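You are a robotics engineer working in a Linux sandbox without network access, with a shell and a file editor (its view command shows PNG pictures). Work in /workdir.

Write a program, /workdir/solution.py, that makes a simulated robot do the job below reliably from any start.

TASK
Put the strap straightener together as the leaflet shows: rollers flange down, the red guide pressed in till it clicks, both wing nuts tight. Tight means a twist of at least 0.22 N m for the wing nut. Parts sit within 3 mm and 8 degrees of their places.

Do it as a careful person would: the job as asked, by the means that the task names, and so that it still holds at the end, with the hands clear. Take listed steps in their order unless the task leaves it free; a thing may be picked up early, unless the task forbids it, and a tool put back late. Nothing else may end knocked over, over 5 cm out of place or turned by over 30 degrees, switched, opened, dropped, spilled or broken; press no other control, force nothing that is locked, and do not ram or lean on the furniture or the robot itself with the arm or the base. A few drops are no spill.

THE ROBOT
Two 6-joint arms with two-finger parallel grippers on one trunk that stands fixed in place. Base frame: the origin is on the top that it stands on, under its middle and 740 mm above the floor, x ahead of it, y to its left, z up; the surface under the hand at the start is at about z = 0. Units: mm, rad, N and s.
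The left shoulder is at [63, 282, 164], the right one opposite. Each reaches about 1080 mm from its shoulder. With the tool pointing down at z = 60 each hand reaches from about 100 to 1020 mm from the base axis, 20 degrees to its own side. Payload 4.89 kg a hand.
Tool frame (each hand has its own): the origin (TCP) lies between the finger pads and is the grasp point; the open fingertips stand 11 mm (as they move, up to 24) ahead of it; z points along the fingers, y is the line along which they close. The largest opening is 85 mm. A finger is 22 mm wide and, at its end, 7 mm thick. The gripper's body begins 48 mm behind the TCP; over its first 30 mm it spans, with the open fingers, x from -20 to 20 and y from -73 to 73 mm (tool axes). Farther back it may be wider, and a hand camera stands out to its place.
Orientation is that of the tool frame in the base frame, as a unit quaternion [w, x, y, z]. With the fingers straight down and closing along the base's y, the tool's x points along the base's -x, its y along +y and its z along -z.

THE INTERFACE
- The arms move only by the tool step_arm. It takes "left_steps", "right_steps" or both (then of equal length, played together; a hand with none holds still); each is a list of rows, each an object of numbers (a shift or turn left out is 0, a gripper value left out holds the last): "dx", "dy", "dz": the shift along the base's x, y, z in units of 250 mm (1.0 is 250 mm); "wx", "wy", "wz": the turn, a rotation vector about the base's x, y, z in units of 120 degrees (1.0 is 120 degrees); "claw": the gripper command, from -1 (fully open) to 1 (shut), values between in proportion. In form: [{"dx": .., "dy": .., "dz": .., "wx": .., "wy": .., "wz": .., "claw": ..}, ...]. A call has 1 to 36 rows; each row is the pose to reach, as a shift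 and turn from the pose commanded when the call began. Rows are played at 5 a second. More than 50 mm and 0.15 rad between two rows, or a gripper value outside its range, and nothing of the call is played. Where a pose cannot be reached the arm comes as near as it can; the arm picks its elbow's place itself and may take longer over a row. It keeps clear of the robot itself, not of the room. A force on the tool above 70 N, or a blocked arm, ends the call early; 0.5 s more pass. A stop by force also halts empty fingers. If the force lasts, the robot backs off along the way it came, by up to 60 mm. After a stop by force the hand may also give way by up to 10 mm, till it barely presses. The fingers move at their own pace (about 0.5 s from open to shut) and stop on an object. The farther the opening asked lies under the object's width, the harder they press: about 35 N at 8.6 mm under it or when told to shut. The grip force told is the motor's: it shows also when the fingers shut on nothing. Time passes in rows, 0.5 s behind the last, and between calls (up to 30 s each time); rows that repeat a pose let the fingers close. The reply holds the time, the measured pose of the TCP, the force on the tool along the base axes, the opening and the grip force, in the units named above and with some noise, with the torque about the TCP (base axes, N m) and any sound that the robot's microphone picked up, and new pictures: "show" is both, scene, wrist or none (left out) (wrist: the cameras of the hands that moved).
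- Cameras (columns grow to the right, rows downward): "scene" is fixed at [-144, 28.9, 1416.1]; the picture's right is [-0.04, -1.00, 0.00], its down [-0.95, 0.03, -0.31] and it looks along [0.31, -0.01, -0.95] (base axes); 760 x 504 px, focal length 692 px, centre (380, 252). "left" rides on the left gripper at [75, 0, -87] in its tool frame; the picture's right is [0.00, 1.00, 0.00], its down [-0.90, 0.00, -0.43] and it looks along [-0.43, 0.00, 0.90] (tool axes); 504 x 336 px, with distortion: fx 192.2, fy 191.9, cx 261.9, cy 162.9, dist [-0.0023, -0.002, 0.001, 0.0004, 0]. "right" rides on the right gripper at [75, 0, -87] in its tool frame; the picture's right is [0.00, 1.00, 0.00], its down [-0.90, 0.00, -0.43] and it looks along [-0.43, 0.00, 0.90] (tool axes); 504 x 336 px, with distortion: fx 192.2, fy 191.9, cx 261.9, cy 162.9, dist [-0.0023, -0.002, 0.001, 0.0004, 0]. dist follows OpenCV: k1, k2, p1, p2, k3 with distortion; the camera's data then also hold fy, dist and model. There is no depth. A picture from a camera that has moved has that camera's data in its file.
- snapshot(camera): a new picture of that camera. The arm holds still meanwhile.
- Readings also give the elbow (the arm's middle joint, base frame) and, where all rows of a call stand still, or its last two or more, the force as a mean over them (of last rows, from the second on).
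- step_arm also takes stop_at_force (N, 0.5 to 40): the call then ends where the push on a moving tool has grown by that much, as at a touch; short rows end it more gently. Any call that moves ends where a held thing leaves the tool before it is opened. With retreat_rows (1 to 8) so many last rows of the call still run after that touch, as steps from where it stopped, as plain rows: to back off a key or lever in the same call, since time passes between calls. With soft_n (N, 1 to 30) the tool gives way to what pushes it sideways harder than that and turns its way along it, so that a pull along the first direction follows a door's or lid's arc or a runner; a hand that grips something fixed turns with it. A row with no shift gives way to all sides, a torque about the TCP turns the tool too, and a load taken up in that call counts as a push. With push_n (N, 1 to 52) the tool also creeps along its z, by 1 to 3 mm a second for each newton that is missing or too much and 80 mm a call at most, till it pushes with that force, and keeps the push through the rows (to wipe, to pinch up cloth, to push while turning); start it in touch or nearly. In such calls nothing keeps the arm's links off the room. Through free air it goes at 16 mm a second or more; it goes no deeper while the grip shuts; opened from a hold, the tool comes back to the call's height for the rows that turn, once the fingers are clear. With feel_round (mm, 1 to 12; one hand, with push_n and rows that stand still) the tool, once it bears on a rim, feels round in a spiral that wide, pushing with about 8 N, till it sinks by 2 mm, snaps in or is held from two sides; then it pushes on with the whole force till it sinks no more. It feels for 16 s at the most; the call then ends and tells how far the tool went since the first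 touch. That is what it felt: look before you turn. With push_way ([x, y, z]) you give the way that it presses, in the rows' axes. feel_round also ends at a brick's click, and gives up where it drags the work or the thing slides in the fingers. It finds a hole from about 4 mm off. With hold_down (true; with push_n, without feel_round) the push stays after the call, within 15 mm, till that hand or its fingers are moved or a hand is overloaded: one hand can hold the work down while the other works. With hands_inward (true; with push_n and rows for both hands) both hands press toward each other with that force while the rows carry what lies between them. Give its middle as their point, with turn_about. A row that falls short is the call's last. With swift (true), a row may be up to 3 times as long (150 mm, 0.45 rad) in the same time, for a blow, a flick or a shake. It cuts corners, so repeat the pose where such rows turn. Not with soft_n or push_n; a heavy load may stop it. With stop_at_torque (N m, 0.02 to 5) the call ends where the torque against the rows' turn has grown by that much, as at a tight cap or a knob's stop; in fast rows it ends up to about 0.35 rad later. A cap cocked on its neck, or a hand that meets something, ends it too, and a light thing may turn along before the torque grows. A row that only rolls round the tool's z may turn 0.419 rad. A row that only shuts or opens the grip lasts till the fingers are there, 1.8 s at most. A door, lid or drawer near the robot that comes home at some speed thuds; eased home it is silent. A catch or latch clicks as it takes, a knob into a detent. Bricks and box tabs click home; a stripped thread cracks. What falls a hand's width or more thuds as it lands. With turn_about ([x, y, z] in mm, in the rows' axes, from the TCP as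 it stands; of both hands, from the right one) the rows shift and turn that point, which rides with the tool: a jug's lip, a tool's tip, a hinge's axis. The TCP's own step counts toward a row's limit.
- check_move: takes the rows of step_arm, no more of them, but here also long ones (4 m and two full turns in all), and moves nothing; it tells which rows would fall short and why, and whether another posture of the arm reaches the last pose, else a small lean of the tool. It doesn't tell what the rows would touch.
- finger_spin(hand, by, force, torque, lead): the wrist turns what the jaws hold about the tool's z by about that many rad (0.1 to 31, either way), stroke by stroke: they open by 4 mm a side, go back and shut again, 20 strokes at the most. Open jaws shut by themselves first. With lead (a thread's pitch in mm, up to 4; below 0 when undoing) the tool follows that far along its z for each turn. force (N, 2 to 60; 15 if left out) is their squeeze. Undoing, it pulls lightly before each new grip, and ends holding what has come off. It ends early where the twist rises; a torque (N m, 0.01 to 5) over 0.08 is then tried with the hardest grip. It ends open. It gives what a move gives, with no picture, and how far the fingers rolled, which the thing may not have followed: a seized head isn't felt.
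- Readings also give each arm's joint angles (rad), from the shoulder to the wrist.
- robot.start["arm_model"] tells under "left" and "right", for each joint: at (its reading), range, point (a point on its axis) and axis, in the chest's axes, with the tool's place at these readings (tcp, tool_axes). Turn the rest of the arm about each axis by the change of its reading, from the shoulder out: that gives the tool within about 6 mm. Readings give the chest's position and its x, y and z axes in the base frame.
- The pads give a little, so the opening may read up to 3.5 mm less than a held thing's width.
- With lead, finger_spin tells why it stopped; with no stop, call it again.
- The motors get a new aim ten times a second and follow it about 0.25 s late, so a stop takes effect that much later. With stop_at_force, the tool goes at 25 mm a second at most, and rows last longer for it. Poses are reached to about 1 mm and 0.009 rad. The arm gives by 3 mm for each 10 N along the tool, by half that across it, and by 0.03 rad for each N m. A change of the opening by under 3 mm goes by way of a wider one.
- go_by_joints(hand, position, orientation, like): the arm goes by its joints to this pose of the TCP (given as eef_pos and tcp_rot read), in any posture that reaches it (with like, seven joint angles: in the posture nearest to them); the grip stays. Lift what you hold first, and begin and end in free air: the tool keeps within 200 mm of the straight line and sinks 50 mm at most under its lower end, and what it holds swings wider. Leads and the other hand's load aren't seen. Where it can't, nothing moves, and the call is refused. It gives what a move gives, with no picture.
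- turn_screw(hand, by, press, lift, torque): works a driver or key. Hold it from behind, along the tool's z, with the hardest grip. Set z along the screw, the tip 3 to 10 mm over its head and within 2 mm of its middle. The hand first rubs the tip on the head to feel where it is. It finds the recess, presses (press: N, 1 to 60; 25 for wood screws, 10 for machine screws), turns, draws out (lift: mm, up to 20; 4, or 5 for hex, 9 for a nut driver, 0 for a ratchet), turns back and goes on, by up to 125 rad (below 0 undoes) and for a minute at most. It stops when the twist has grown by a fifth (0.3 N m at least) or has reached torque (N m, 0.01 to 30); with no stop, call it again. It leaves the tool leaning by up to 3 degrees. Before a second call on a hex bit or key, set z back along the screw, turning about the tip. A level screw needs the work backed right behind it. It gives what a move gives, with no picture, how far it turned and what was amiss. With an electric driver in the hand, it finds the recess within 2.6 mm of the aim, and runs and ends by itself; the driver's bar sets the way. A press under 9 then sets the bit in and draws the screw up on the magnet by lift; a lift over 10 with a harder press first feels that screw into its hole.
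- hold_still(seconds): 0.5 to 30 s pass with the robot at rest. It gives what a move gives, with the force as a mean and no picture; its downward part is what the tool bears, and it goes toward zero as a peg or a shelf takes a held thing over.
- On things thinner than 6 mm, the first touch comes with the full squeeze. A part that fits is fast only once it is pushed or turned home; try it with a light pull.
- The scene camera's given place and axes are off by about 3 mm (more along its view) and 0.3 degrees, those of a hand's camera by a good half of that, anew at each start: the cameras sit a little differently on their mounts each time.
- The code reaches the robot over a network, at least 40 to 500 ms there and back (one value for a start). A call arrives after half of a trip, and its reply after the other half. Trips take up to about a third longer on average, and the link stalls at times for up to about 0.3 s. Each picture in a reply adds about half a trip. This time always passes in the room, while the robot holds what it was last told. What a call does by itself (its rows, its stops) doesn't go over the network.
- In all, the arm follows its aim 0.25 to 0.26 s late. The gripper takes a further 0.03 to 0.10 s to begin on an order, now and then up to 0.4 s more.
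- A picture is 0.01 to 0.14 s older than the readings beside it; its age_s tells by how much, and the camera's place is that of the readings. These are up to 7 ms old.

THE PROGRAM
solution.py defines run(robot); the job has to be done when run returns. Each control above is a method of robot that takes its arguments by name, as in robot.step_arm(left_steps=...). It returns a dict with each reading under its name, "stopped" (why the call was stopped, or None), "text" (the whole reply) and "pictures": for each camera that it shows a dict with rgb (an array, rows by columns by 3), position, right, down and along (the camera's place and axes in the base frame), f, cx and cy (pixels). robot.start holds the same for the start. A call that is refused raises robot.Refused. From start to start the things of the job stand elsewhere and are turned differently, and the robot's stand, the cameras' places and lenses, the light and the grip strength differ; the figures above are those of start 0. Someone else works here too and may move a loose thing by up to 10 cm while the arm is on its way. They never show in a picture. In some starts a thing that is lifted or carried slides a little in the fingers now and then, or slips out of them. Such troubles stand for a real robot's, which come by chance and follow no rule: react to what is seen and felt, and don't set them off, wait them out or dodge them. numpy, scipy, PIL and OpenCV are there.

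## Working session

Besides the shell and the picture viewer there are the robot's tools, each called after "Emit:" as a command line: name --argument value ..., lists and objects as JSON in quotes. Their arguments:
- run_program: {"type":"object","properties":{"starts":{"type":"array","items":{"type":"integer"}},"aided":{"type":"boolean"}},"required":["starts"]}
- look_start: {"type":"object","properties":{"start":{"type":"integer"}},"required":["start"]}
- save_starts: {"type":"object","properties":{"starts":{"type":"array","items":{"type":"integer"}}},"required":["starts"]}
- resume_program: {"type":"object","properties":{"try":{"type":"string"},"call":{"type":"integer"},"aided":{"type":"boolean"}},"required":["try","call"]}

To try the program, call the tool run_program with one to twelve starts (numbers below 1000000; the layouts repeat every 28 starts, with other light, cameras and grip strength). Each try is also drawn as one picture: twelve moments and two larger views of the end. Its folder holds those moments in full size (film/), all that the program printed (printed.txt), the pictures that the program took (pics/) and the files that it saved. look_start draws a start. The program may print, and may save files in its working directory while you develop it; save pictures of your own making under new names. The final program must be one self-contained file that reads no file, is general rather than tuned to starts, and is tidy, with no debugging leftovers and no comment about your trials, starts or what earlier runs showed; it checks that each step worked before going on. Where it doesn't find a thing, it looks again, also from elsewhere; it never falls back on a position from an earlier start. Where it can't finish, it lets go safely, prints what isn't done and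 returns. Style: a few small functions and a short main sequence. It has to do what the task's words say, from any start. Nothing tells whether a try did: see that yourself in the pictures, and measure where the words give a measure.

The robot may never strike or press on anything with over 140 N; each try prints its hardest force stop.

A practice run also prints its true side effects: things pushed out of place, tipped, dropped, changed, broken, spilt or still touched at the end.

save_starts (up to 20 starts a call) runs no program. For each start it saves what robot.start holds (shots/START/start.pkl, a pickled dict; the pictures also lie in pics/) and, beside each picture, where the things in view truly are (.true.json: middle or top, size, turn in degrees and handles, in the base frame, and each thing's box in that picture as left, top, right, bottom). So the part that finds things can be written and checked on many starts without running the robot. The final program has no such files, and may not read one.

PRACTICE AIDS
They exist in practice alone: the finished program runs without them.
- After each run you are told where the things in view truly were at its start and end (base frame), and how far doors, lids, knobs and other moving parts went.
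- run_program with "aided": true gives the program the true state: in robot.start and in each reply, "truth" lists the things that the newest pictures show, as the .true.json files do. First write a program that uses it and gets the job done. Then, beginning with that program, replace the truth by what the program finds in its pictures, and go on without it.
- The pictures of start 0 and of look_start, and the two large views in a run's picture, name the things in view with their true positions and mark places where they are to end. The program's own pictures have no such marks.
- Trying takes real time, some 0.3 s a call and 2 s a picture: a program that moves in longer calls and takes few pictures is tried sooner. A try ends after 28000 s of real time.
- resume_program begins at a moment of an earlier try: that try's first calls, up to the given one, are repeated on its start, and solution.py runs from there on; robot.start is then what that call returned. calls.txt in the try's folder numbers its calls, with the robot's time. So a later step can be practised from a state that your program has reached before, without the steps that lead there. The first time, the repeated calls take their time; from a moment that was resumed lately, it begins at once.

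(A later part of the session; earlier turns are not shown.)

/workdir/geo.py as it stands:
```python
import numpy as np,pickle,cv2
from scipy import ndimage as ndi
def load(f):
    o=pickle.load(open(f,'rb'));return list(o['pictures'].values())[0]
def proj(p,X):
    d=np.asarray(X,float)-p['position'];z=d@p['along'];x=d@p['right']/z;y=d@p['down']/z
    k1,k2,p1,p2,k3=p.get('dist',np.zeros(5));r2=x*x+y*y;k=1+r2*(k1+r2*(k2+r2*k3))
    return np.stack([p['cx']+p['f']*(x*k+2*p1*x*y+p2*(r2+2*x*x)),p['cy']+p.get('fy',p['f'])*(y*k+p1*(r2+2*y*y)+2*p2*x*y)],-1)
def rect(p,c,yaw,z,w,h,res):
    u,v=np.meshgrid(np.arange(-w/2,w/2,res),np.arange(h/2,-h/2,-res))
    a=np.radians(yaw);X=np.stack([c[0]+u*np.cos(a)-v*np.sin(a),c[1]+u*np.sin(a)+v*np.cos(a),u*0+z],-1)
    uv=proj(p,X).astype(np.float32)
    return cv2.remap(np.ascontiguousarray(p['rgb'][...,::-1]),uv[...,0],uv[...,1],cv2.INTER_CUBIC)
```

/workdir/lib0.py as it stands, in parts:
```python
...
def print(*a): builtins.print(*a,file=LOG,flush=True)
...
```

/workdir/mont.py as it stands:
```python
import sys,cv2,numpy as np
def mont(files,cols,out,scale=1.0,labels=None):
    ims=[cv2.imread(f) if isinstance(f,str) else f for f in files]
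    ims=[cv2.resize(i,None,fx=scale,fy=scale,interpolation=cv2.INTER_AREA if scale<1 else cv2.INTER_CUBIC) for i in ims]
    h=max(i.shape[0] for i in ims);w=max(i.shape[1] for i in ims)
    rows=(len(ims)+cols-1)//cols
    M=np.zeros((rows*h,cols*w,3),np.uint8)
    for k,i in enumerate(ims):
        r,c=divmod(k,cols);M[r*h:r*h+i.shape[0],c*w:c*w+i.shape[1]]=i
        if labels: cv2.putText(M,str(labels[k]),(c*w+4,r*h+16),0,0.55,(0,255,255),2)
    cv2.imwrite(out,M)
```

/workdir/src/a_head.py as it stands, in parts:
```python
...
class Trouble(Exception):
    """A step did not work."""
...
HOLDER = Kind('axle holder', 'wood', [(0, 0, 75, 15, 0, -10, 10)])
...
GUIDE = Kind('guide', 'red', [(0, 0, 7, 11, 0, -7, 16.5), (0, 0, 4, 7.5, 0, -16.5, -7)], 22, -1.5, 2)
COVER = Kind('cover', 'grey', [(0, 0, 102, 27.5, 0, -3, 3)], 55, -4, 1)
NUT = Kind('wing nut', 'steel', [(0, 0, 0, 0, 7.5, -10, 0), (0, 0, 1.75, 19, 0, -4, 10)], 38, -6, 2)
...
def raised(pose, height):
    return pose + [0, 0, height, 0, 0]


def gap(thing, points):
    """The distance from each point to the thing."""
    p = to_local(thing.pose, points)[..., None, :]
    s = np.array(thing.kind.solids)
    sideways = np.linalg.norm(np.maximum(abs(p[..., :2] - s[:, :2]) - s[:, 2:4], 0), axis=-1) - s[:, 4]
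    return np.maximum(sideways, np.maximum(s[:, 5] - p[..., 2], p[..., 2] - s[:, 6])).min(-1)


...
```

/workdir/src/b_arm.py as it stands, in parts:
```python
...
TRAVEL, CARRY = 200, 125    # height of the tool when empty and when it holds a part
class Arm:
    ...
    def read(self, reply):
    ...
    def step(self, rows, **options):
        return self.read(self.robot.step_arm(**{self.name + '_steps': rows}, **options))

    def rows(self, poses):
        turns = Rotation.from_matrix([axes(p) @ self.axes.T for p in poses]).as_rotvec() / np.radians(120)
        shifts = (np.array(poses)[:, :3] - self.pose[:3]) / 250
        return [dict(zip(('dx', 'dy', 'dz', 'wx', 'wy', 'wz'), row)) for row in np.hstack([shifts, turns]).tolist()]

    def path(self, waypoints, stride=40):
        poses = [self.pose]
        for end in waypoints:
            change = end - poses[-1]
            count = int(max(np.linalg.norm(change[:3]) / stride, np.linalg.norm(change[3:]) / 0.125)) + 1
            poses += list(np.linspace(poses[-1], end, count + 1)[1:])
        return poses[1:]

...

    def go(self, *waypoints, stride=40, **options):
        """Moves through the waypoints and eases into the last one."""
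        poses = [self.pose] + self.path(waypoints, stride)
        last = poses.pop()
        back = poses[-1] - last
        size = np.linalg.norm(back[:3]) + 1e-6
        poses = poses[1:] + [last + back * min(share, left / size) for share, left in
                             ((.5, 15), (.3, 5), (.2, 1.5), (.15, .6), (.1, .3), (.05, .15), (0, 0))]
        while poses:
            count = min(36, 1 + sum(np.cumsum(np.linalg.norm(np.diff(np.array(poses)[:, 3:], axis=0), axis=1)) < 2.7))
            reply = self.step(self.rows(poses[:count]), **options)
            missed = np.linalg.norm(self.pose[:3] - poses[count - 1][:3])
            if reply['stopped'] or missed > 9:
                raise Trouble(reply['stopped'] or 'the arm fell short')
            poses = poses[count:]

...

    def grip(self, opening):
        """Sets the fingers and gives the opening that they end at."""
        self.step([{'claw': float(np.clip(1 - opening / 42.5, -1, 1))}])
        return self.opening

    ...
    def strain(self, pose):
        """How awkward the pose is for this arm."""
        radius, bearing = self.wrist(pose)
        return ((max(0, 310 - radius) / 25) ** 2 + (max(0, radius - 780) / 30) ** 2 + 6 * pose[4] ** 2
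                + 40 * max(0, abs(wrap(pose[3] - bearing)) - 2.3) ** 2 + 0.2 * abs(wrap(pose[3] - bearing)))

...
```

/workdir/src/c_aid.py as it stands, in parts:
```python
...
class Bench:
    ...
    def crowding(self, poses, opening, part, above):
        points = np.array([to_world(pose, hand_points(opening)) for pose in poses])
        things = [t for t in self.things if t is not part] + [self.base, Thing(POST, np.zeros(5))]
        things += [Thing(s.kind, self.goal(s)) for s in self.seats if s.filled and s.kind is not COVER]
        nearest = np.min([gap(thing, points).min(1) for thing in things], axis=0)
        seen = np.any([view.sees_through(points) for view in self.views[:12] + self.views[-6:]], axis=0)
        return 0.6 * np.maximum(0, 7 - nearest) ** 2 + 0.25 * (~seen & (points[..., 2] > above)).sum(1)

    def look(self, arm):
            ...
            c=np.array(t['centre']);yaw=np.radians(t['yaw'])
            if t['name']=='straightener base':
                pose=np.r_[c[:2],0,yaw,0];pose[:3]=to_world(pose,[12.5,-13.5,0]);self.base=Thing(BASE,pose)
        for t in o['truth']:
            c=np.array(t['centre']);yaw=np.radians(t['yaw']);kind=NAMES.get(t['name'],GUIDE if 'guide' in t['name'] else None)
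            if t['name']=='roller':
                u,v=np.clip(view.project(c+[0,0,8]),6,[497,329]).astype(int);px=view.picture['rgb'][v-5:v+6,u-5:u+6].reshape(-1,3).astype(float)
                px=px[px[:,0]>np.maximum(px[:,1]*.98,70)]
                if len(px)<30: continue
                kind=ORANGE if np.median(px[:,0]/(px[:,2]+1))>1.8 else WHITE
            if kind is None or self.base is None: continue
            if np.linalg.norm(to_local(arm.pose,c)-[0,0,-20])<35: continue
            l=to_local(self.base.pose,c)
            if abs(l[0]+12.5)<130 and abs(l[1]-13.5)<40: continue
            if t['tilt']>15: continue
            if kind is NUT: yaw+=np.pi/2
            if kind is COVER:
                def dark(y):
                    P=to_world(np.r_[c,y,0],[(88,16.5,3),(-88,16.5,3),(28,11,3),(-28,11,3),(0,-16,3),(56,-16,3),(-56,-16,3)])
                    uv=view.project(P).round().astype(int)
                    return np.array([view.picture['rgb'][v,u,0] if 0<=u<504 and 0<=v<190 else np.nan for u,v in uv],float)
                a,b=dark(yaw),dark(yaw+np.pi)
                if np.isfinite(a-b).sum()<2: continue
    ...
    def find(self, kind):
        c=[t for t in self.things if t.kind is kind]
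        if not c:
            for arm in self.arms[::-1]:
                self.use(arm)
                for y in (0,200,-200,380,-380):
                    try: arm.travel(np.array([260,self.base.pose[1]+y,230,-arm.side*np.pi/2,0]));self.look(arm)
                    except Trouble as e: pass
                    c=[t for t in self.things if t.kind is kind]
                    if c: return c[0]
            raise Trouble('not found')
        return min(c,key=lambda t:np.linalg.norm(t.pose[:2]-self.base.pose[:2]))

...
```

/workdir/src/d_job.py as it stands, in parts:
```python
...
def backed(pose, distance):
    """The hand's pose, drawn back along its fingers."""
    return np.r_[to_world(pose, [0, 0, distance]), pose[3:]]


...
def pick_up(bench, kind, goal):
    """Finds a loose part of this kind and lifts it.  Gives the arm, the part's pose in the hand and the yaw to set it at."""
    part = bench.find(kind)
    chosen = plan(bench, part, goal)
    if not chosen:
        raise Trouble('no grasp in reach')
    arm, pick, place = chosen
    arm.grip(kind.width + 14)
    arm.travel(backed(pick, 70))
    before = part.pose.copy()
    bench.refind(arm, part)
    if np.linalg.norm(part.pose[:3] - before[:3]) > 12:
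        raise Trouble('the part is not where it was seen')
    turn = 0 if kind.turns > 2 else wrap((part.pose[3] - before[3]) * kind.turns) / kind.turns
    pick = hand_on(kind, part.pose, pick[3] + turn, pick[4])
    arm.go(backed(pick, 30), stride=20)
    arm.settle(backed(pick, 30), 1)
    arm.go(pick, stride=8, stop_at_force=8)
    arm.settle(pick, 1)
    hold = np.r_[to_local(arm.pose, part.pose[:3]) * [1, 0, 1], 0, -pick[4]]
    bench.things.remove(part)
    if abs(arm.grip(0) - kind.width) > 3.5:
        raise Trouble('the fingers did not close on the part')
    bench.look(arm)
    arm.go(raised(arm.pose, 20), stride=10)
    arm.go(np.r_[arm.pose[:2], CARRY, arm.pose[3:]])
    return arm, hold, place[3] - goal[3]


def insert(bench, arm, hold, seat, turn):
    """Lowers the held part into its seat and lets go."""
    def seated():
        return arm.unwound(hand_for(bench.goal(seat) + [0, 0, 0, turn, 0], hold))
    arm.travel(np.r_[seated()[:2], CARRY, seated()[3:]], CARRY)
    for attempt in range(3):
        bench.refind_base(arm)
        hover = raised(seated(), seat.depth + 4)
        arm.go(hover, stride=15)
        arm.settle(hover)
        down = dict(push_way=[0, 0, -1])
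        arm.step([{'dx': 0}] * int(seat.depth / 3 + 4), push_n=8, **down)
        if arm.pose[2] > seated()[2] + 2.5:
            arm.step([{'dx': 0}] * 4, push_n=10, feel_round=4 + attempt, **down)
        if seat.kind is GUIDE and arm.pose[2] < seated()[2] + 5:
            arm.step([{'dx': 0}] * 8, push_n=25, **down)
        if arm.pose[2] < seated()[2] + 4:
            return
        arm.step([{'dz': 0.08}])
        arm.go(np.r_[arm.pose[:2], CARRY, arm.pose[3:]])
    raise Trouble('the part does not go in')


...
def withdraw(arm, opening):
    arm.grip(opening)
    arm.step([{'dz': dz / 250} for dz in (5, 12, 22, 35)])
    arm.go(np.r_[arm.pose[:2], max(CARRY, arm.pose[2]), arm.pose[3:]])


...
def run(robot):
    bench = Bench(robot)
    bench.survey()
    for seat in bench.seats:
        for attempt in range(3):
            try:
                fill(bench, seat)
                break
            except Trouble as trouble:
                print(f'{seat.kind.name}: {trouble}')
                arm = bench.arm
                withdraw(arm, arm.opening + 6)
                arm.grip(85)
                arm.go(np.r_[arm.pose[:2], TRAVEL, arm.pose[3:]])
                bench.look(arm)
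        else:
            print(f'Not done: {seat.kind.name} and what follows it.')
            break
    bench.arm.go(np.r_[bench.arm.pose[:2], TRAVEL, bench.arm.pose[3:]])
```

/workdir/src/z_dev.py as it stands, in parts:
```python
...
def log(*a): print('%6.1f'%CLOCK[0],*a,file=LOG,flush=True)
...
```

```bash
cd /workdir; awk '$2>349 && $2<460' runs/017_start0/calls.txt | awk '{printf "%s %s | ", $2, substr($4,1,5)}'; echo; python3 -c "
import pickle,cv2,numpy as np
from mont import *
D=pickle.load(open('runs/017_start0/data.pkl','rb'))
I=[6,7,9,10,11,12,29,31,32,53,55,56,61,63,64,65,66,67,68,70]
mont([cv2.imdecode(D[i]['pic']['rgb'],1)[:280,:,::-1].copy() for i in I],4,'v/a.png',.8,I)"
```

```text
349.7 step_ | 349.8 snaps | 350.6 check | 350.7 check | 351.7 step_ | 351.8 check | 356.6 step_ | 356.8 snaps | 357.8 step_ | 359.3 step_ | 361.3 step_ | 362.3 step_ | 364.5 step_ | 364.6 snaps | 365.4 check | 365.6 check | 366.6 step_ | 366.7 check | 371.8 step_ | 371.9 snaps | 374.3 step_ | 376.4 step_ | 379.3 step_ | 380.9 step_ | 381.0 snaps | 383.5 step_ | 385.7 step_ | 385.8 check | 389.5 step_ | 389.6 snaps | 392.1 step_ | 394.1 step_ | 396.1 step_ | 399.7 step_ | 401.5 step_ | 402.9 step_ | 405.1 step_ | 405.2 snaps | 406.1 check | 406.2 check | 407.2 step_ | 407.4 check | 412.0 step_ | 412.1 snaps | 414.6 step_ | 417.6 step_ | 419.1 step_ | 419.2 snaps | 421.7 step_ | 423.9 step_ | 424.0 check | 427.6 step_ | 427.8 snaps | 430.4 step_ | 432.5 step_ | 434.6 step_ | 436.6 step_ | 440.2 step_ | 452.3 step_ | 453.5 step_ | 454.9 step_ | 457.0 step_ | 457.1 snaps | 457.9 check | 458.0 check | 459.0 step_ | 459.1 check | 
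```

View /workdir/v/a.png

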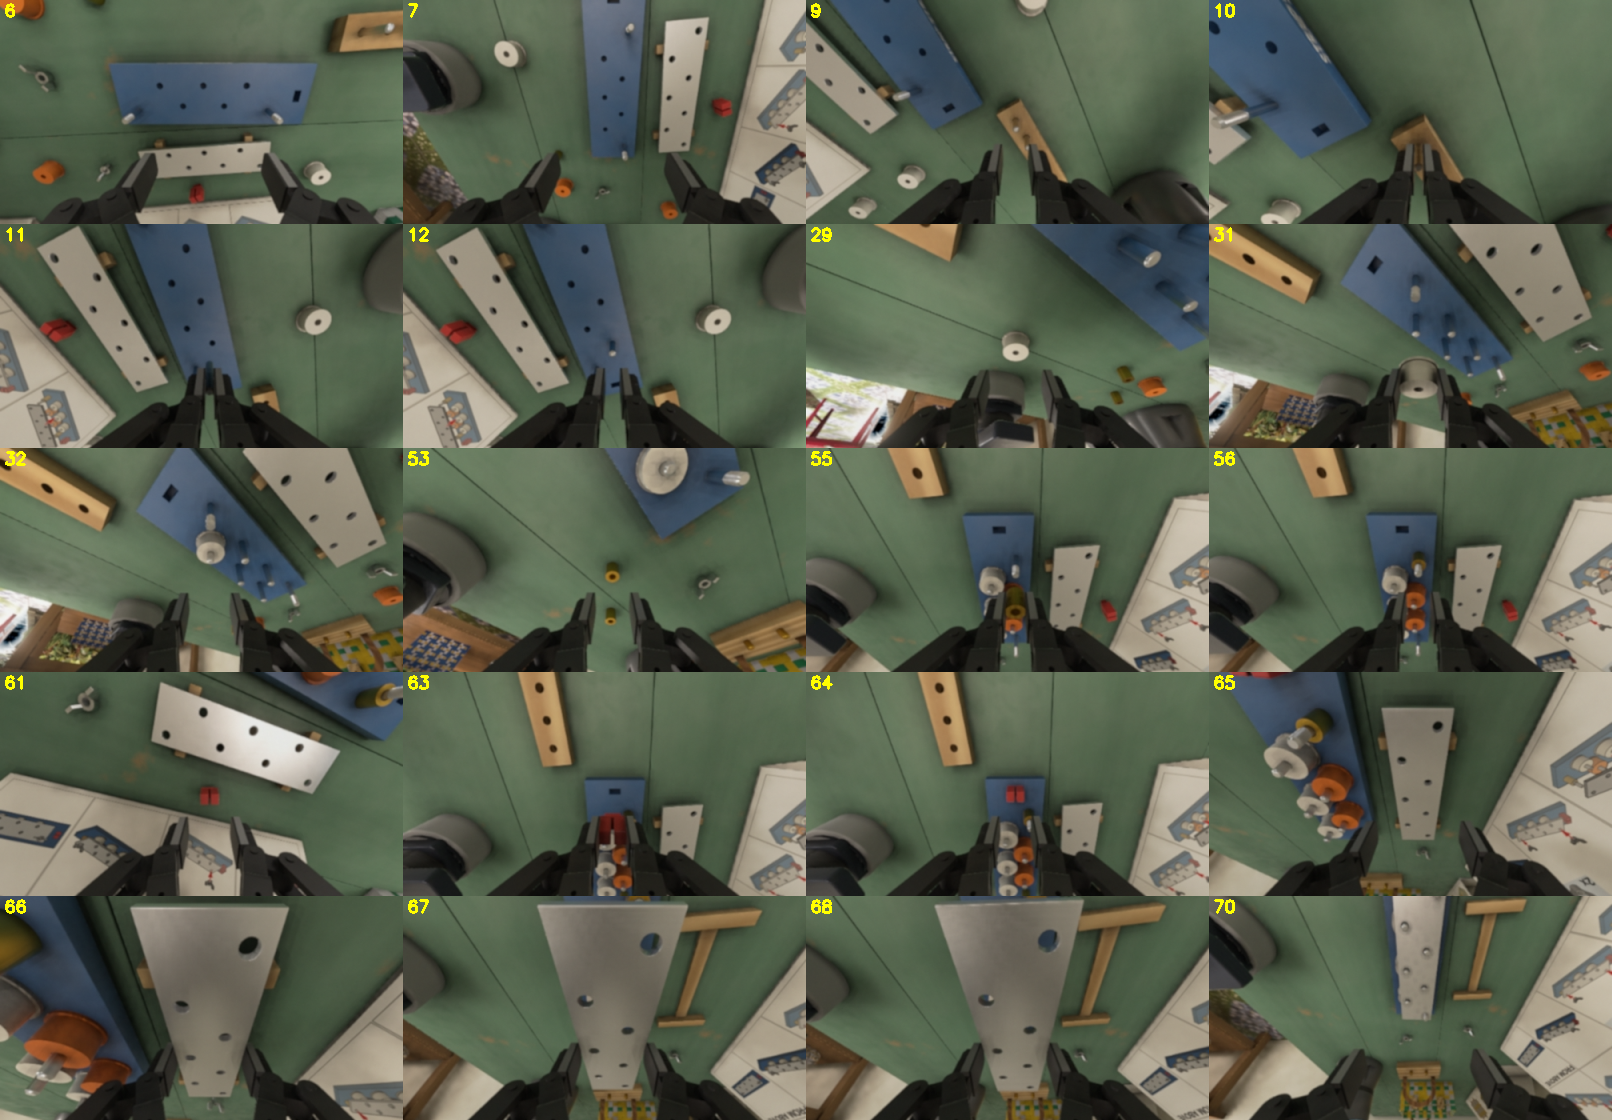

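```bash
cd /workdir; python3 - <<'E'
s=open('src/b_arm.py').read()
old=s[s.index("    def go(self"):s.index("    def grip(self")]
new='''    def go(self, *waypoints, stride=40, exact=False, **options):
        """Moves through the waypoints and eases into the last one."""
        *poses, last = [self.pose] + self.path(waypoints, stride)
        back = poses[-1] - last
        size = np.linalg.norm(back[:3]) + 1e-6
        tail = ((.5, 12), (.3, 3), (.2, .8), (.15, .45), (.1, .3), (.05, .15), (0, 0)) if exact else ((.3, 10), (0, 0))
        poses = poses[1:] + [last + back * min(share, left / size) for share, left in tail]
        while poses:
            turned = np.cumsum(np.linalg.norm(np.diff(np.array(poses)[:, 3:], axis=0), axis=1))
            count = min(36, 1 + sum(turned < 2.7))
            reply = self.step(self.rows(poses[:count]), **options)
            if reply['stopped'] or np.linalg.norm(self.pose[:3] - poses[count - 1][:3]) > 12:
                raise Trouble(reply['stopped'] or 'the arm fell short')
            poses = poses[count:]

    def settle(self, pose, within):
        """Goes to a pose nearby and corrects the last millimetres."""
        for _ in range(4):
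            self.go(pose, stride=20, exact=True)
            error = pose - self.pose
            if np.linalg.norm(error[:2]) < within and abs(error[2]) < 2.5 and np.linalg.norm(error[3:]) < within / 100:
                return

    def rise(self, height):
        """Goes straight up, slowly at first."""
        self.go(raised(self.pose, 7), raised(self.pose, 16), raised(self.pose, max(28, height - self.pose[2])), stride=30)

'''
s=s.replace(old,new)
s=s.replace("6 * pose[4] ** 2","25 * pose[4] ** 2")
open('src/b_arm.py','w').write(s)
s=open('src/d_job.py').read()
s=s.replace("""    arm.go(backed(pick, 30), stride=20)
    arm.settle(backed(pick, 30), 1)
    arm.go(pick, stride=8, stop_at_force=8)
    arm.settle(pick, 1)
""","""    arm.settle(backed(pick, 27), 2.5)
    arm.go(pick, stride=9, exact=True, stop_at_force=8)
""")
s=s.replace("""    arm.go(raised(arm.pose, 20), stride=10)
    arm.go(np.r_[arm.pose[:2], CARRY, arm.pose[3:]])
""","""    arm.rise(CARRY)
""")
s=s.replace("""        hover = raised(seated(), seat.depth + 4)
        arm.go(hover, stride=15)
        arm.settle(hover)
        down = dict(push_way=[0, 0, -1])
        arm.step([{'dx': 0}] * int(seat.depth / 3 + 4), push_n=8, **down)
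        if arm.pose[2] > seated()[2] + 2.5:
            arm.step([{'dx': 0}] * 4, push_n=10, feel_round=4 + attempt, **down)
""","""        arm.settle(raised(seated(), seat.depth + 9), 1)
        down = dict(push_way=[0, 0, -1])
        arm.step([{'dx': 0}] * 4, push_n=10, feel_round=4 + attempt, **down)
""")
s=s.replace("if arm.pose[2] < seated()[2] + 4:","if arm.pose[2] < seated()[2] + max(4, seat.depth / 2):")
s=s.replace("""        arm.step([{'dz': 0.08}])
        arm.go(np.r_[arm.pose[:2], CARRY, arm.pose[3:]])
""","""        arm.rise(CARRY)
""")
s=s.replace("""    arm.step([{'dz': dz / 250} for dz in (5, 12, 22, 35)])
    arm.go(np.r_[arm.pose[:2], max(CARRY, arm.pose[2]), arm.pose[3:]])
""","""    arm.rise(CARRY)
""")
s=s.replace("arm.step([{'dx': 0}] * 8, push_n=25, **down)","arm.step([{'dx': 0}] * 4, push_n=25, feel_round=1, **down)")
s=s.replace("""                withdraw(arm, arm.opening + 6)
                arm.grip(85)
                arm.go(np.r_[arm.pose[:2], TRAVEL, arm.pose[3:]])
""","""                bench.look(arm)
                arm.grip(arm.opening + 6)
                if arm.pose[2] < 170: arm.rise(TRAVEL)
                arm.grip(85)
""")
open('src/d_job.py','w').write(s)
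s=open('src/a_head.py').read()
s=s.replace("55, -4, 1)","55, -9, 1)")
open('src/a_head.py','w').write(s)
s=open('src/c_aid.py').read()
s=s.replace("""        nearest = np.min([gap(thing, points).min(1) for thing in things], axis=0)
""","""        gaps = np.min([gap(thing, points) for thing in things], axis=0);nearest=gaps.min(1)
""").replace("(~seen & (points[..., 2] > above))","(~seen & (points[..., 2] > above) & (np.minimum(gaps,gap(part,points))>22))")
s=s.replace("if len(px)<30: continue","if len(px)<30 or v>180: continue")
s=s.replace("""            if kind is None or self.base is None: continue
""","""            if t['name']=='axle holder': kind=HOLDER
            if kind is None or self.base is None: continue
""")
s=s.replace("if t['tilt']>15: continue","if t['tilt']>15: log('   tilted',t);continue")
s=s.replace("for y in (0,200,-200,380,-380):","for y in (0,250,-250):")
open('src/c_aid.py','w').write(s)
E
cat > mk <<'E'
#!/bin/sh
cd /workdir; cat src/a_head.py src/b_arm.py src/c_aid.py src/d_job.py src/z_dev.py > solution.py; (cd /tmp; python3 -c "import sys;sys.path.insert(0,'/workdir');import solution"); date
E
chmod +x mk; ./mk
```

```text
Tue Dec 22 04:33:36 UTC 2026
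```

Emit:
run_program --starts '[3,9,15,23]' --aided true

```text
start 3: the program ran to its end; ended at 796 s after 373 calls; force stops 0; side effects: none; picture: runs/018_start3/film.png
truly, at the start (base frame, mm): straightener base middle [251.0, -34.0, 30.0], turned -82.0 degrees; axle middle [307.0, 324.0, 28.0], turned -77.0 degrees; roller middle [464.0, 58.0, 11.0], turned -43.0 degrees; axle middle [314.0, 295.0, 28.0], turned -77.0 degrees; roller middle [34.0, -82.0, 11.0], turned -162.0 degrees; axle middle [321.0, 266.0, 28.0], turned -77.0 degrees; roller middle [51.0, 104.0, 11.0], turned -159.0 degrees; axle middle [328.0, 237.0, 28.0], turned -77.0 degrees; roller middle [341.0, -213.0, 11.0], turned 41.0 degrees; axle middle [335.0, 208.0, 28.0], turned -77.0 degrees; roller middle [449.0, 253.0, 11.0], turned 156.0 degrees; brass spacer middle [113.0, -24.0, 11.0], turned 152.0 degrees; brass spacer middle [404.0, -320.0, 11.0], turned -155.0 degrees; cover plate middle [372.0, -29.0, 17.0], turned -98.0 degrees; wing nut middle [-12.0, -219.0, 10.0], turned 143.0 degrees; wing nut middle [114.0, -164.0, 10.0], turned -21.0 degrees
truly, at the end (base frame, mm): straightener base middle [251.0, -34.0, 30.0], turned -82.0 degrees; roller middle [240.0, -48.0, 29.0], turned -151.0 degrees; roller middle [270.0, -72.0, 29.0], turned -7.0 degrees; roller middle [232.0, 7.0, 29.0], turned -95.0 degrees; roller middle [262.0, -17.0, 29.0], turned 54.0 degrees; roller middle [247.0, -104.0, 29.0], turned 127.0 degrees; brass spacer middle [259.0, 43.0, 29.0], turned 162.0 degrees; brass spacer middle [284.0, -131.0, 29.0], turned -127.0 degrees; cover plate middle [372.0, -29.0, 17.0], turned -98.0 degrees; wing nut middle [-12.0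, -219.0, 10.0], turned 143.0 degrees; wing nut middle [114.0, -164.0, 10.0], turned -21.0 degrees; strap guide middle [186.0, -317.0, 17.0], turned -34.0 degrees; brass pin middle [285.0, -415.0, 23.0], turned -90.0 degrees; brass pin middle [235.0, -415.0, 23.0], turned -90.0 degrees; basket handle middle [260.0, -465.0, 65.0], turned -90.0 degrees; handle holder middle [260.0, -440.0, 12.0], turned -90.0 degrees
white roller: gone
guide: not found
guide: not found
guide: not found
Not done: guide and what follows it.

start 9: the program ran to its end; ended at 733 s after 362 calls; force stops 0; side effects: none; picture: runs/018_start9/film.png
truly, at the start (base frame, mm): straightener base middle [150.0, -27.0, 30.0], turned -83.0 degrees; axle middle [182.0, 264.0, 28.0], turned -88.0 degrees; roller middle [265.0, 320.0, 11.0], turned -93.0 degrees; axle middle [183.0, 234.0, 28.0], turned -88.0 degrees; roller middle [282.0, 10.0, 11.0], turned -141.0 degrees; axle middle [184.0, 204.0, 28.0], turned -88.0 degrees; roller middle [324.0, 140.0, 11.0], turned -44.0 degrees; axle middle [186.0, 174.0, 28.0], turned -88.0 degrees; roller middle [181.0, -243.0, 11.0], turned 59.0 degrees; axle middle [187.0, 144.0, 28.0], turned -88.0 degrees; roller middle [180.0, 364.0, 11.0], turned 115.0 degrees; brass spacer middle [243.0, -237.0, 11.0], turned 102.0 degrees; brass spacer middle [358.0, -198.0, 11.0], turned 35.0 degrees; cover plate middle [377.0, -60.0, 17.0], turned -88.0 degrees; wing nut middle [36.0, -157.0, 10.0], turned -55.0 degrees; strap guide middle [297.0, -259.0, 17.0], turned 85.0 degrees
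truly, at the end (base frame, mm): straightener base middle [150.0, -27.0, 30.0], turned -83.0 degrees; roller middle [137.0, -42.0, 29.0], turned -97.0 degrees; roller middle [161.0, -11.0, 29.0], turned -68.0 degrees; roller middle [130.0, 15.0, 29.0], turned -49.0 degrees; roller middle [168.0, -66.0, 29.0], turned -7.0 degrees; roller middle [145.0, -97.0, 29.0], turned 3.0 degrees; brass spacer middle [160.0, 50.0, 29.0], turned 99.0 degrees; brass spacer middle [181.0, -125.0, 29.0], turned 63.0 degrees; cover plate middle [377.0, -60.0, 17.0], turned -88.0 degrees; wing nut middle [36.0, -157.0, 10.0], turned -55.0 degrees; wing nut middle [23.0, -239.0, 10.0], turned 164.0 degrees; strap guide middle [297.0, -259.0, 17.0], turned 85.0 degrees; brass pin middle [285.0, -415.0, 23.0], turned -90.0 degrees; brass pin middle [235.0, -415.0, 23.0], turned -90.0 degrees; basket handle middle [260.0, -465.0, 65.0], turned -90.0 degrees; handle holder middle [260.0, -440.0, 12.0], turned -90.0 degrees
white roller: gone
white roller: gone
guide: gone
guide: not found
guide: not found
Not done: guide and what follows it.

start 15: the program ran to its end; ended at 628 s after 366 calls; force stops 0; side effects: none; picture: runs/018_start15/film.png
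truly, at the start (base frame, mm): straightener base middle [263.0, 585.0, 30.0], turned -88.0 degrees; axle middle [79.0, 771.0, 28.0], turned -73.0 degrees; roller middle [366.0, 811.0, 11.0], turned -105.0 degrees; axle middle [88.0, 742.0, 28.0], turned -73.0 degrees; roller middle [10.0, 299.0, 11.0], turned 12.0 degrees; axle middle [97.0, 714.0, 28.0], turned -73.0 degrees; roller middle [182.0, 850.0, 11.0], turned -76.0 degrees; axle middle [106.0, 685.0, 28.0], turned -73.0 degrees; roller middle [257.0, 405.0, 11.0], turned 78.0 degrees; axle middle [115.0, 656.0, 28.0], turned -73.0 degrees; roller middle [146.0, 932.0, 11.0], turned -78.0 degrees; brass spacer middle [434.0, 338.0, 11.0], turned -85.0 degrees; brass spacer middle [378.0, 289.0, 11.0], turned -100.0 degrees; cover plate middle [393.0, 493.0, 17.0], turned -87.0 degrees; wing nut middle [180.0, 613.0, 10.0], turned -176.0 degrees; wing nut middle [253.0, 327.0, 10.0], turned -55.0 degrees
truly, at the end (base frame, mm): straightener base middle [264.0, 584.0, 30.0], turned -87.0 degrees; axle middle [254.0, 515.0, 30.0], turned -59.0 degrees; axle middle [280.0, 544.0, 30.0], turned -33.0 degrees; axle middle [252.0, 571.0, 30.0], turned -42.0 degrees; roller middle [252.0, 571.0, 29.0], turned -82.0 degrees; cover plate middle [268.0, 571.0, 43.0], turned -87.0 degrees; wing nut middle [288.0, 485.0, 63.0], turned -102.0 degrees; plate rest middle [392.0, 493.0, 7.0], turned -87.0 degrees; leaflet middle [580.0, 437.0, 133.0], turned -85.0 degrees; brass pin middle [285.0, 185.0, 23.0], turned -90.0 degrees; axle holder middle [97.0, 713.0, 10.0], turned -73.0 degrees; brass pin middle [235.0, 185.0, 23.0], turned -90.0 degrees; basket handle middle [260.0, 135.0, 65.0], turned -90.0 degrees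; handle holder middle [260.0, 160.0, 12.0], turned -90.0 degrees
white roller: gone

start 23: the program ran to its end; ended at 508 s after 316 calls; force stops 0; side effects: none; picture: runs/018_start23/film.png
truly, at the start (base frame, mm): straightener base middle [247.0, -27.0, 30.0], turned 97.0 degrees; axle middle [223.0, 270.0, 28.0], turned -97.0 degrees; roller middle [473.0, 121.0, 11.0], turned 146.0 degrees; axle middle [219.0, 240.0, 28.0], turned -97.0 degrees; roller middle [123.0, -187.0, 11.0], turned 118.0 degrees; axle middle [216.0, 210.0, 28.0], turned -97.0 degrees; roller middle [116.0, 53.0, 11.0], turned 145.0 degrees; axle middle [212.0, 181.0, 28.0], turned -97.0 degrees; roller middle [168.0, -329.0, 11.0], turned -20.0 degrees; axle middle [208.0, 151.0, 28.0], turned -97.0 degrees; brass spacer middle [333.0, -253.0, 11.0], turned 166.0 degrees; brass spacer middle [476.0, -204.0, 11.0], turned -92.0 degrees; cover plate middle [404.0, -31.0, 17.0], turned -112.0 degrees; wing nut middle [415.0, -258.0, 10.0], turned 144.0 degrees; wing nut middle [189.0, -238.0, 10.0], turned -112.0 degrees; strap guide middle [81.0, -85.0, 17.0], turned -41.0 degrees
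truly, at the end (base frame, mm): straightener base middle [247.0, -27.0, 30.0], turned 97.0 degrees; axle middle [252.0, 43.0, 30.0], turned 40.0 degrees; roller middle [259.0, -12.0, 29.0], turned 81.0 degrees; axle middle [228.0, 11.0, 30.0], turned -98.0 degrees; roller middle [235.0, -44.0, 29.0], turned 161.0 degrees; axle middle [259.0, -13.0, 30.0], turned -70.0 degrees; roller middle [265.0, -68.0, 29.0], turned -174.0 degrees; axle middle [235.0, -44.0, 30.0], turned -64.0 degrees; roller middle [228.0, 11.0, 29.0], turned 79.0 degrees; axle middle [265.0, -69.0, 30.0], turned -90.0 degrees; roller middle [252.0, 42.0, 29.0], turned -146.0 degrees; brass spacer middle [236.0, -104.0, 29.0], turned 159.0 degrees; brass spacer middle [217.0, 70.0, 29.0], turned -24.0 degrees; cover plate middle [404.0, -31.0, 17.0], turned -112.0 degrees; wing nut middle [415.0, -258.0, 10.0], turned 144.0 degrees; wing nut middle [189.0, -238.0, 10.0], turned -112.0 degrees
guide: gone
guide: gone
guide: gone
Not done: guide and what follows it.
```

```bash
cd /workdir; cat > sm <<'E'
#!/usr/bin/env python3
import sys,re,glob
for f in sorted(glob.glob(f'/workdir/runs/{sys.argv[1]}*/log.txt')):
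    print('==',f.split('/')[-2]);line=''
    for l in open(f):
        l=l.rstrip()
        if 'PLAN' in l:
            if line: print(line)
            m=re.match(r"\s*(\d+)\.\d PLAN ([a-z ]+) \[(-?\d+)\S* (-?\d+).*?\] (?:\('(.)\w+', \[.*, (-?\d+)\.\d, (-?\d+)\.\d\], \[.*, (-?\d+)\.\d, (-?\d+)\.\d\]\)|None) checks (\d+)",l)
            line='%s %s (%s,%s) %s y%s t%s y%s t%s c%s'%m.groups() if m else l
        elif 'PIC' in l and ('pick_up/look' in l or 'insert/' in l):
            m=re.findall(r"\('(?:axle|roller|brass spacer|strap guide|cover plate|wing nut)', \[(.*?)\], (\d+)",l)
            line+=' '+(('[%s t%s]'%m[0]).replace(',','') if m else '[]')
        elif 'push_n' in l:
            m=re.search(r"touch: \[(.*?)\]",l);line+=' >'+(m.group(1).replace(',','') if m else '?')+(' snap' if 'snap' in l else '')+('' if 'it sank' in l else ' NOSINK')
        elif 'TROUBLE' in l or 'tilted' in l or 'finger_spin' in l or 'tighten' in l or 'heard' in l: line+='\n    '+l[:220]
    print(line)
E
chmod +x sm; ./sm 018
```

```text
== 018_start15

      31.1 TROUBLE survey/travel out of reach
42 axle (115,656) l y77 t-11 y92 t-11 c2 [0.7 -0.4 -26.2 t0] [0.8 0.1 -25.7 t0] >0.1 0.5 -10.3
68 axle (106,685) l y122 t-11 y107 t-11 c2 [0.2 -0.2 -27.2 t0] [-0.4 -0.1 -28.7 t0] >1.1 1.5 -1.0
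99 axle (97,713) l y182 t11 y182 t11 c2 [-1.3 0.2 -26.9 t0] [-0.9 0.1 -27.0 t0] >1.1 -1.4 -11.0
128 axle (88,741) l y182 t11 y182 t11 c2 [-0.3 -0.1 -26.0 t0] [-0.4 -0.7 -25.7 t0] >1.4 -1.7 -0.1
156 axle (80,770) l y182 t11 y182 t11 c2 [-1.0 -0.2 -25.3 t0] [-0.6 0.4 -25.2 t0] >-0.7 1.0 -0.3
186 white roller (366,811) l y150 t-11 y92 t-11 c2 [-0.4 0.2 -21.3 t0] [-0.5 0.1 -21.9 t1] >1.5 -0.8 0.3
220 orange roller (257,405) l y138 t22 y137 t22 c2 [0.3 0.3 -21.1 t0] [0.4 -0.0 -21.0 t0] >0.0 -2.0 -0.1
253 white roller (257,405) l y3 t-22 y47 t-22 c2
     260.9 TROUBLE fill/pick_up/refind gone
265 white roller (182,850) l y89 t-11 y77 t-11 c2 [-1.4 0.3 -20.7 t0] [-0.9 -0.0 -20.7 t0] >1.4 -0.2 0.1
297 orange roller (10,299) l y-93 t-34 y-43 t-34 c3 [0.1 -0.4 -23.1 t1] [0.4 0.3 -24.1 t0] >0.0 -0.6 -0.7 NOSINK
350 white roller (146,932) l y-18 t-11 y62 t-11 c2 [-1.1 -0.1 -20.3 t0] [-1.4 0.2 -20.5 t0] >1.7 -0.4 -0.1
384 spacer (434,338) l y5 t0 y17 t0 c2 [-1.1 0.3 -21.0 t0] [-1.1 -0.2 -20.6 t1] >0.2 -1.4 -0.4
418 spacer (378,289) l y110 t-11 y47 t-11 c2 [-0.2 -0.3 -20.8 t0] [-0.3 -0.3 -21.2 t0] >1.8 -0.7 -0.6
455 guide (270,246) l y-4 t0 y92 t0 c2 [0.2 0.1 -21.5 t0] [] >-0.9 0.4 -8.8 snap >-0.1 -0.1 -0.4 NOSINK
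499 cover (393,493) l y93 t-11 y92 t-11 c2 [-1.6 -0.3 -11.5 t0] [-1.0 -0.1 -10.8 t0] >1.0 0.1 -1.3
537 wing nut (180,613) l y94 t-11 y92 t-11 c2 [-0.9 0.2 -17.3 t2] [-0.7 -0.4 -16.5 t1] >-1.0 -0.1 -6.8
     574.9 l fill/tighten {'hand': 'left', 'by': 3.2, 'lead': 1.25, 'torque': 0.35} [279.7, 663.1, 77.3] w 56.0 F [-0.9, 0.7, 0.4]  fingers rolled: 3.194 strokes: 3
577 wing nut (253,327) l y35 t-22 y92 t-22 c2 [-2.8 -0.4 -18.7 t3] [-2.9 -0.3 -18.9 t3] >0.7 0.0 -0.6
     623.5 l fill/tighten {'hand': 'left', 'by': 3.2, 'lead': 1.25, 'torque': 0.35} [288.1, 489.5, 76.1] w 15.9 F [-1.3, 1.1, 0.9] the grip shut on nothing fingers rolled: 3.142 strokes: 2 stopped: the grip shut on nothing
== 018_start23

      30.8 TROUBLE survey/travel out of reach
      30.8 TROUBLE survey/travel out of reach
36 axle (208,151) l y-82 t0 y-83 t0 c2 [-0.4 0.2 -26.9 t0] [0.1 -0.4 -26.5 t0] >-1.8 -0.5 -0.2
66 axle (212,181) l y-82 t0 y-83 t0 c2 [0.6 0.7 -26.7 t0] [0.7 -0.2 -27.1 t0] >-1.5 -0.6 -0.1
99 axle (216,210) l y-52 t-11 y-53 t-11 c2 [0.4 0.1 -26.9 t0] [1.1 0.2 -26.7 t1] >0.3 -0.2 -9.3
128 axle (220,240) l y-22 t-11 y-53 t-11 c2 [0.7 0.1 -26.8 t0] [0.7 -0.0 -27.3 t0] >0.4 1.7 -0.3
162 axle (223,270) l y-52 t-11 y52 t-11 c2 [0.2 0.4 -26.9 t0] [0.2 -0.4 -26.9 t0] >-1.3 0.6 -0.1
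194 white roller (116,53) l y-110 t0 y-68 t0 c2 [0.2 -0.3 -20.0 t0] [-0.3 -0.4 -20.0 t1] >-0.3 2.2 0.5
236 orange roller (123,-187) l y-92 t-11 y-53 t-11 c2 [-0.6 0.5 -20.5 t0] [-0.6 -0.8 -21.3 t0] >0.4 -1.3 0.2
268 white roller (473,121) l y-79 t11 y-143 t11 c2 [0.1 0.3 -20.6 t0] [-0.2 0.3 -21.1 t0] >0.1 2.0 0.3
303 orange roller (168,-329) l y-170 t0 y-68 t0 c2 [0.2 0.1 -20.0 t0] [0.4 -0.3 -20.4 t1] >-0.1 -1.4 0.3
355 white roller (9,206) r y167 t11 y67 t11 c2 [0.4 -0.6 -22.3 t0] [0.8 -0.3 -22.6 t0] >-0.1 -1.9 0.2
391 spacer (333,-253) r y31 t0 y22 t0 c2 [-0.0 0.1 -21.5 t0] [-0.1 0.0 -21.0 t0] >-1.4 0.7 -0.1
425 spacer (476,-204) r y13 t11 y82 t11 c2 [0.8 0.2 -20.9 t0] [0.9 0.3 -20.6 t1] >0.9 -1.4 -0.1
460 guide (81,-85) r y139 t11 y96 t11 c2
     465.9 TROUBLE fill/pick_up/refind gone
477 guide (81,-85) r y139 t11 y97 t11 c2
     483.9 TROUBLE fill/pick_up/refind gone
495 guide (81,-85) r y139 t11 y97 t11 c2
     501.7 TROUBLE fill/pick_up/refind gone
== 018_start3

      38.0 TROUBLE survey/travel out of reach
      44.4 TROUBLE survey/travel out of reach
44 axle (335,208) l y-47 t0 y-67 t0 c2 [2.0 -0.3 -25.6 t0] [1.3 0.3 -25.7 t0] >0.0 0.3 -9.8
80 axle (328,237) l y-47 t0 y-37 t0 c2 [0.6 0.2 -25.8 t0] [1.1 0.4 -25.2 t0] >-0.9 -1.0 -0.1
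119 axle (321,266) l y-47 t0 y-82 t0 c2 [0.8 -0.2 -27.9 t0] [0.6 0.5 -27.8 t0] >-1.4 -0.4 -0.1
164 axle (314,295) l y-77 t0 y-82 t0 c2 [-0.7 -0.2 -25.9 t0] [-1.4 0.4 -26.1 t0] >0.5 2.7 -0.3
208 axle (307,324) l y-46 t-11 y-22 t-11 c2 [0.4 -0.0 -25.9 t0] [0.1 0.2 -26.1 t0] >-0.8 -0.8 0.0
248 white roller (51,104) l y-159 t11 y-97 t11 c2 [0.0 -0.2 -23.0 t0] [-0.3 0.4 -23.8 t0] >0.2 0.6 -0.1 NOSINK
305 orange roller (341,-213) l y-64 t11 y-52 t11 c2 [1.0 -0.7 -20.1 t0] [0.7 0.0 -20.2 t0] >-0.8 -1.3 0.2
347 white roller (464,58) l y2 t11 y-112 t11 c2 [0.2 -0.0 -19.3 t0] [0.1 0.1 -20.1 t0] >0.6 1.4 -0.5 NOSINK
402 orange roller (34,-82) l y-207 t11 y-52 t11 c2 [1.1 -0.3 -20.7 t0] [1.1 0.4 -21.0 t1] >-1.5 -0.2 0.2
449 white roller (34,-82) l y-207 t11 y-112 t11 c2
     460.7 TROUBLE fill/pick_up/refind gone
466 white roller (449,253) l y-69 t0 y-97 t0 c4 [-0.6 -0.2 -21.9 t0] [-1.2 0.2 -21.8 t1] >-1.0 -1.4 0.1
516 spacer (113,-24) l y-163 t11 y-157 t11 c2 [0.5 -0.4 -21.7 t0] [0.2 0.5 -21.5 t0] >-1.2 -0.8 -0.1
558 spacer (404,-320) l y-65 t11 y-37 t11 c2 [0.5 -0.0 -21.4 t0] [1.3 -0.2 -21.5 t0] >-0.9 2.3 -42.0
     660.4 TROUBLE fill/pick_up/find not found
     725.8 TROUBLE fill/pick_up/find not found
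     790.1 TROUBLE fill/pick_up/find not found
== 018_start9

      52.6 TROUBLE survey/travel out of reach
52 axle (187,144) l y-88 t0 y-38 t0 c2 [-0.7 0.0 -26.9 t0] [-0.3 0.4 -27.0 t0] >0.3 -0.3 -9.6
88 axle (186,173) l y-43 t-11 y-53 t-11 c2 [-0.9 0.5 -25.5 t0] [-1.3 0.2 -24.9 t0] >-0.3 1.4 -0.1
128 axle (184,203) l y-43 t-11 y-53 t-11 c2 [1.1 0.2 -25.4 t0] [0.9 -0.2 -24.8 t0] >-1.0 -1.0 0.0
167 axle (183,233) l y-58 t-11 y-53 t-11 c2 [-1.0 -0.3 -26.6 t0] [-0.9 -0.2 -26.2 t0] >0.5 -0.2 -9.7
218 axle (181,264) r y92 t0 y97 t0 c2 [-0.3 -0.1 -24.5 t0] [-0.7 -0.1 -25.1 t0] >0.1 0.7 -9.2
257 white roller (282,10) r y99 t0 y97 t0 c2
     264.9 TROUBLE fill/pick_up/refind gone
271 white roller (324,140) r y106 t0 y97 t0 c2 [-1.7 -0.3 -21.3 t0] [-1.8 -0.4 -22.0 t1] >-0.7 1.2 0.0
315 orange roller (282,10) r y99 t11 y172 t11 c2 [0.2 0.1 -21.7 t0] [0.4 0.0 -21.7 t0] >-1.4 -1.0 0.3
357 white roller (181,-243) r y59 t-11 y67 t-11 c2
     367.3 TROUBLE fill/pick_up/refind gone
373 white roller (265,320) r y87 t0 y82 t0 c2 [0.7 0.1 -21.0 t0] [0.4 -0.2 -21.3 t0] >-1.4 -1.1 0.3
418 orange roller (181,-243) r y44 t-11 y-23 t-11 c2 [-1.8 -0.2 -19.9 t0] [-1.1 -0.5 -19.7 t0] >0.2 0.3 -0.1 NOSINK
469 white roller (180,364) r y145 t11 y37 t11 c2 [-0.5 -0.0 -20.1 t0] [0.0 -0.5 -21.0 t0] >0.8 -1.4 0.2
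517 spacer (243,-237) r y42 t-11 y37 t-11 c2 [-1.2 0.7 -20.8 t0] [-1.0 0.5 -20.9 t0] >-0.1 -1.4 -0.1
563 spacer (358,-198) r y65 t0 y97 t0 c2 [1.0 -0.3 -20.3 t0] [0.7 -0.4 -20.2 t0] >0.3 -1.2 -0.2
602 guide (297,-259) r y85 t0 y96 t0 c2
     609.4 TROUBLE fill/pick_up/refind gone
     661.6 TROUBLE fill/pick_up/find not found
     727.0 TROUBLE fill/pick_up/find not found
```

```bash
cd /workdir; cat > ds.py <<'E'
import pickle,cv2,glob,numpy as np,types
from mont import mont
from geo import proj
def load(run):
    D=pickle.load(open(f'/workdir/runs/{run}/data.pkl','rb'))
    for i,d in enumerate(D): d['pic']['rgb']=cv2.imdecode(d['pic']['rgb'],1);d['run']=run;d['i']=i
    return D
def runs(*pat): return [r.split('/')[-2] for p in pat for r in sorted(glob.glob(f'/workdir/runs/{p}*/data.pkl'))]
def crop(d,X,r=32,img=None):
    u,v=proj(d['pic'],X).round().astype(int);I=d['pic']['rgb'][...,::-1] if img is None else img
    I=cv2.copyMakeBorder(np.ascontiguousarray(I),200,200,200,200,0);return I[v+200-r:v+200+r,u+200-r:u+200+r]
E
python3 -c "
from ds import *
ims=[]
for r in runs('017','018'):
    D=load(r);row=[]
    for name,n in (('axle',3),('roller',2),('brass spacer',2),('wing nut',3),('strap guide',1)):
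        c=[]
        for d in D:
            if not d['reply'] or '/look' not in d['tag'] or 'pick_up/look' in d['tag'] or 'refind_base' in d['tag'] and name!='wing nut': continue
            for t in d['truth']:
                if t['name']==name and t['centre'][2]<28.5:
                    uv=proj(d['pic'],t['centre']);dist=np.linalg.norm(t['centre']-d['pic']['position'])
                    if 30<uv[0]<470 and 20<uv[1]<175: c.append((dist,d,t))
        c.sort(key=lambda x:x[0]);seen=set();k=0
        for dist,d,t in c:
            if d['i'] in seen: continue
            seen.add(d['i']);row.append(crop(d,t['centre'],24));k+=1
            if k==n: break
        row+=[np.zeros((48,48,3),np.uint8)]*(n-k)
    ims+=row
mont(ims,11,'v/a.png',3)"
```

```text
(no output)
```

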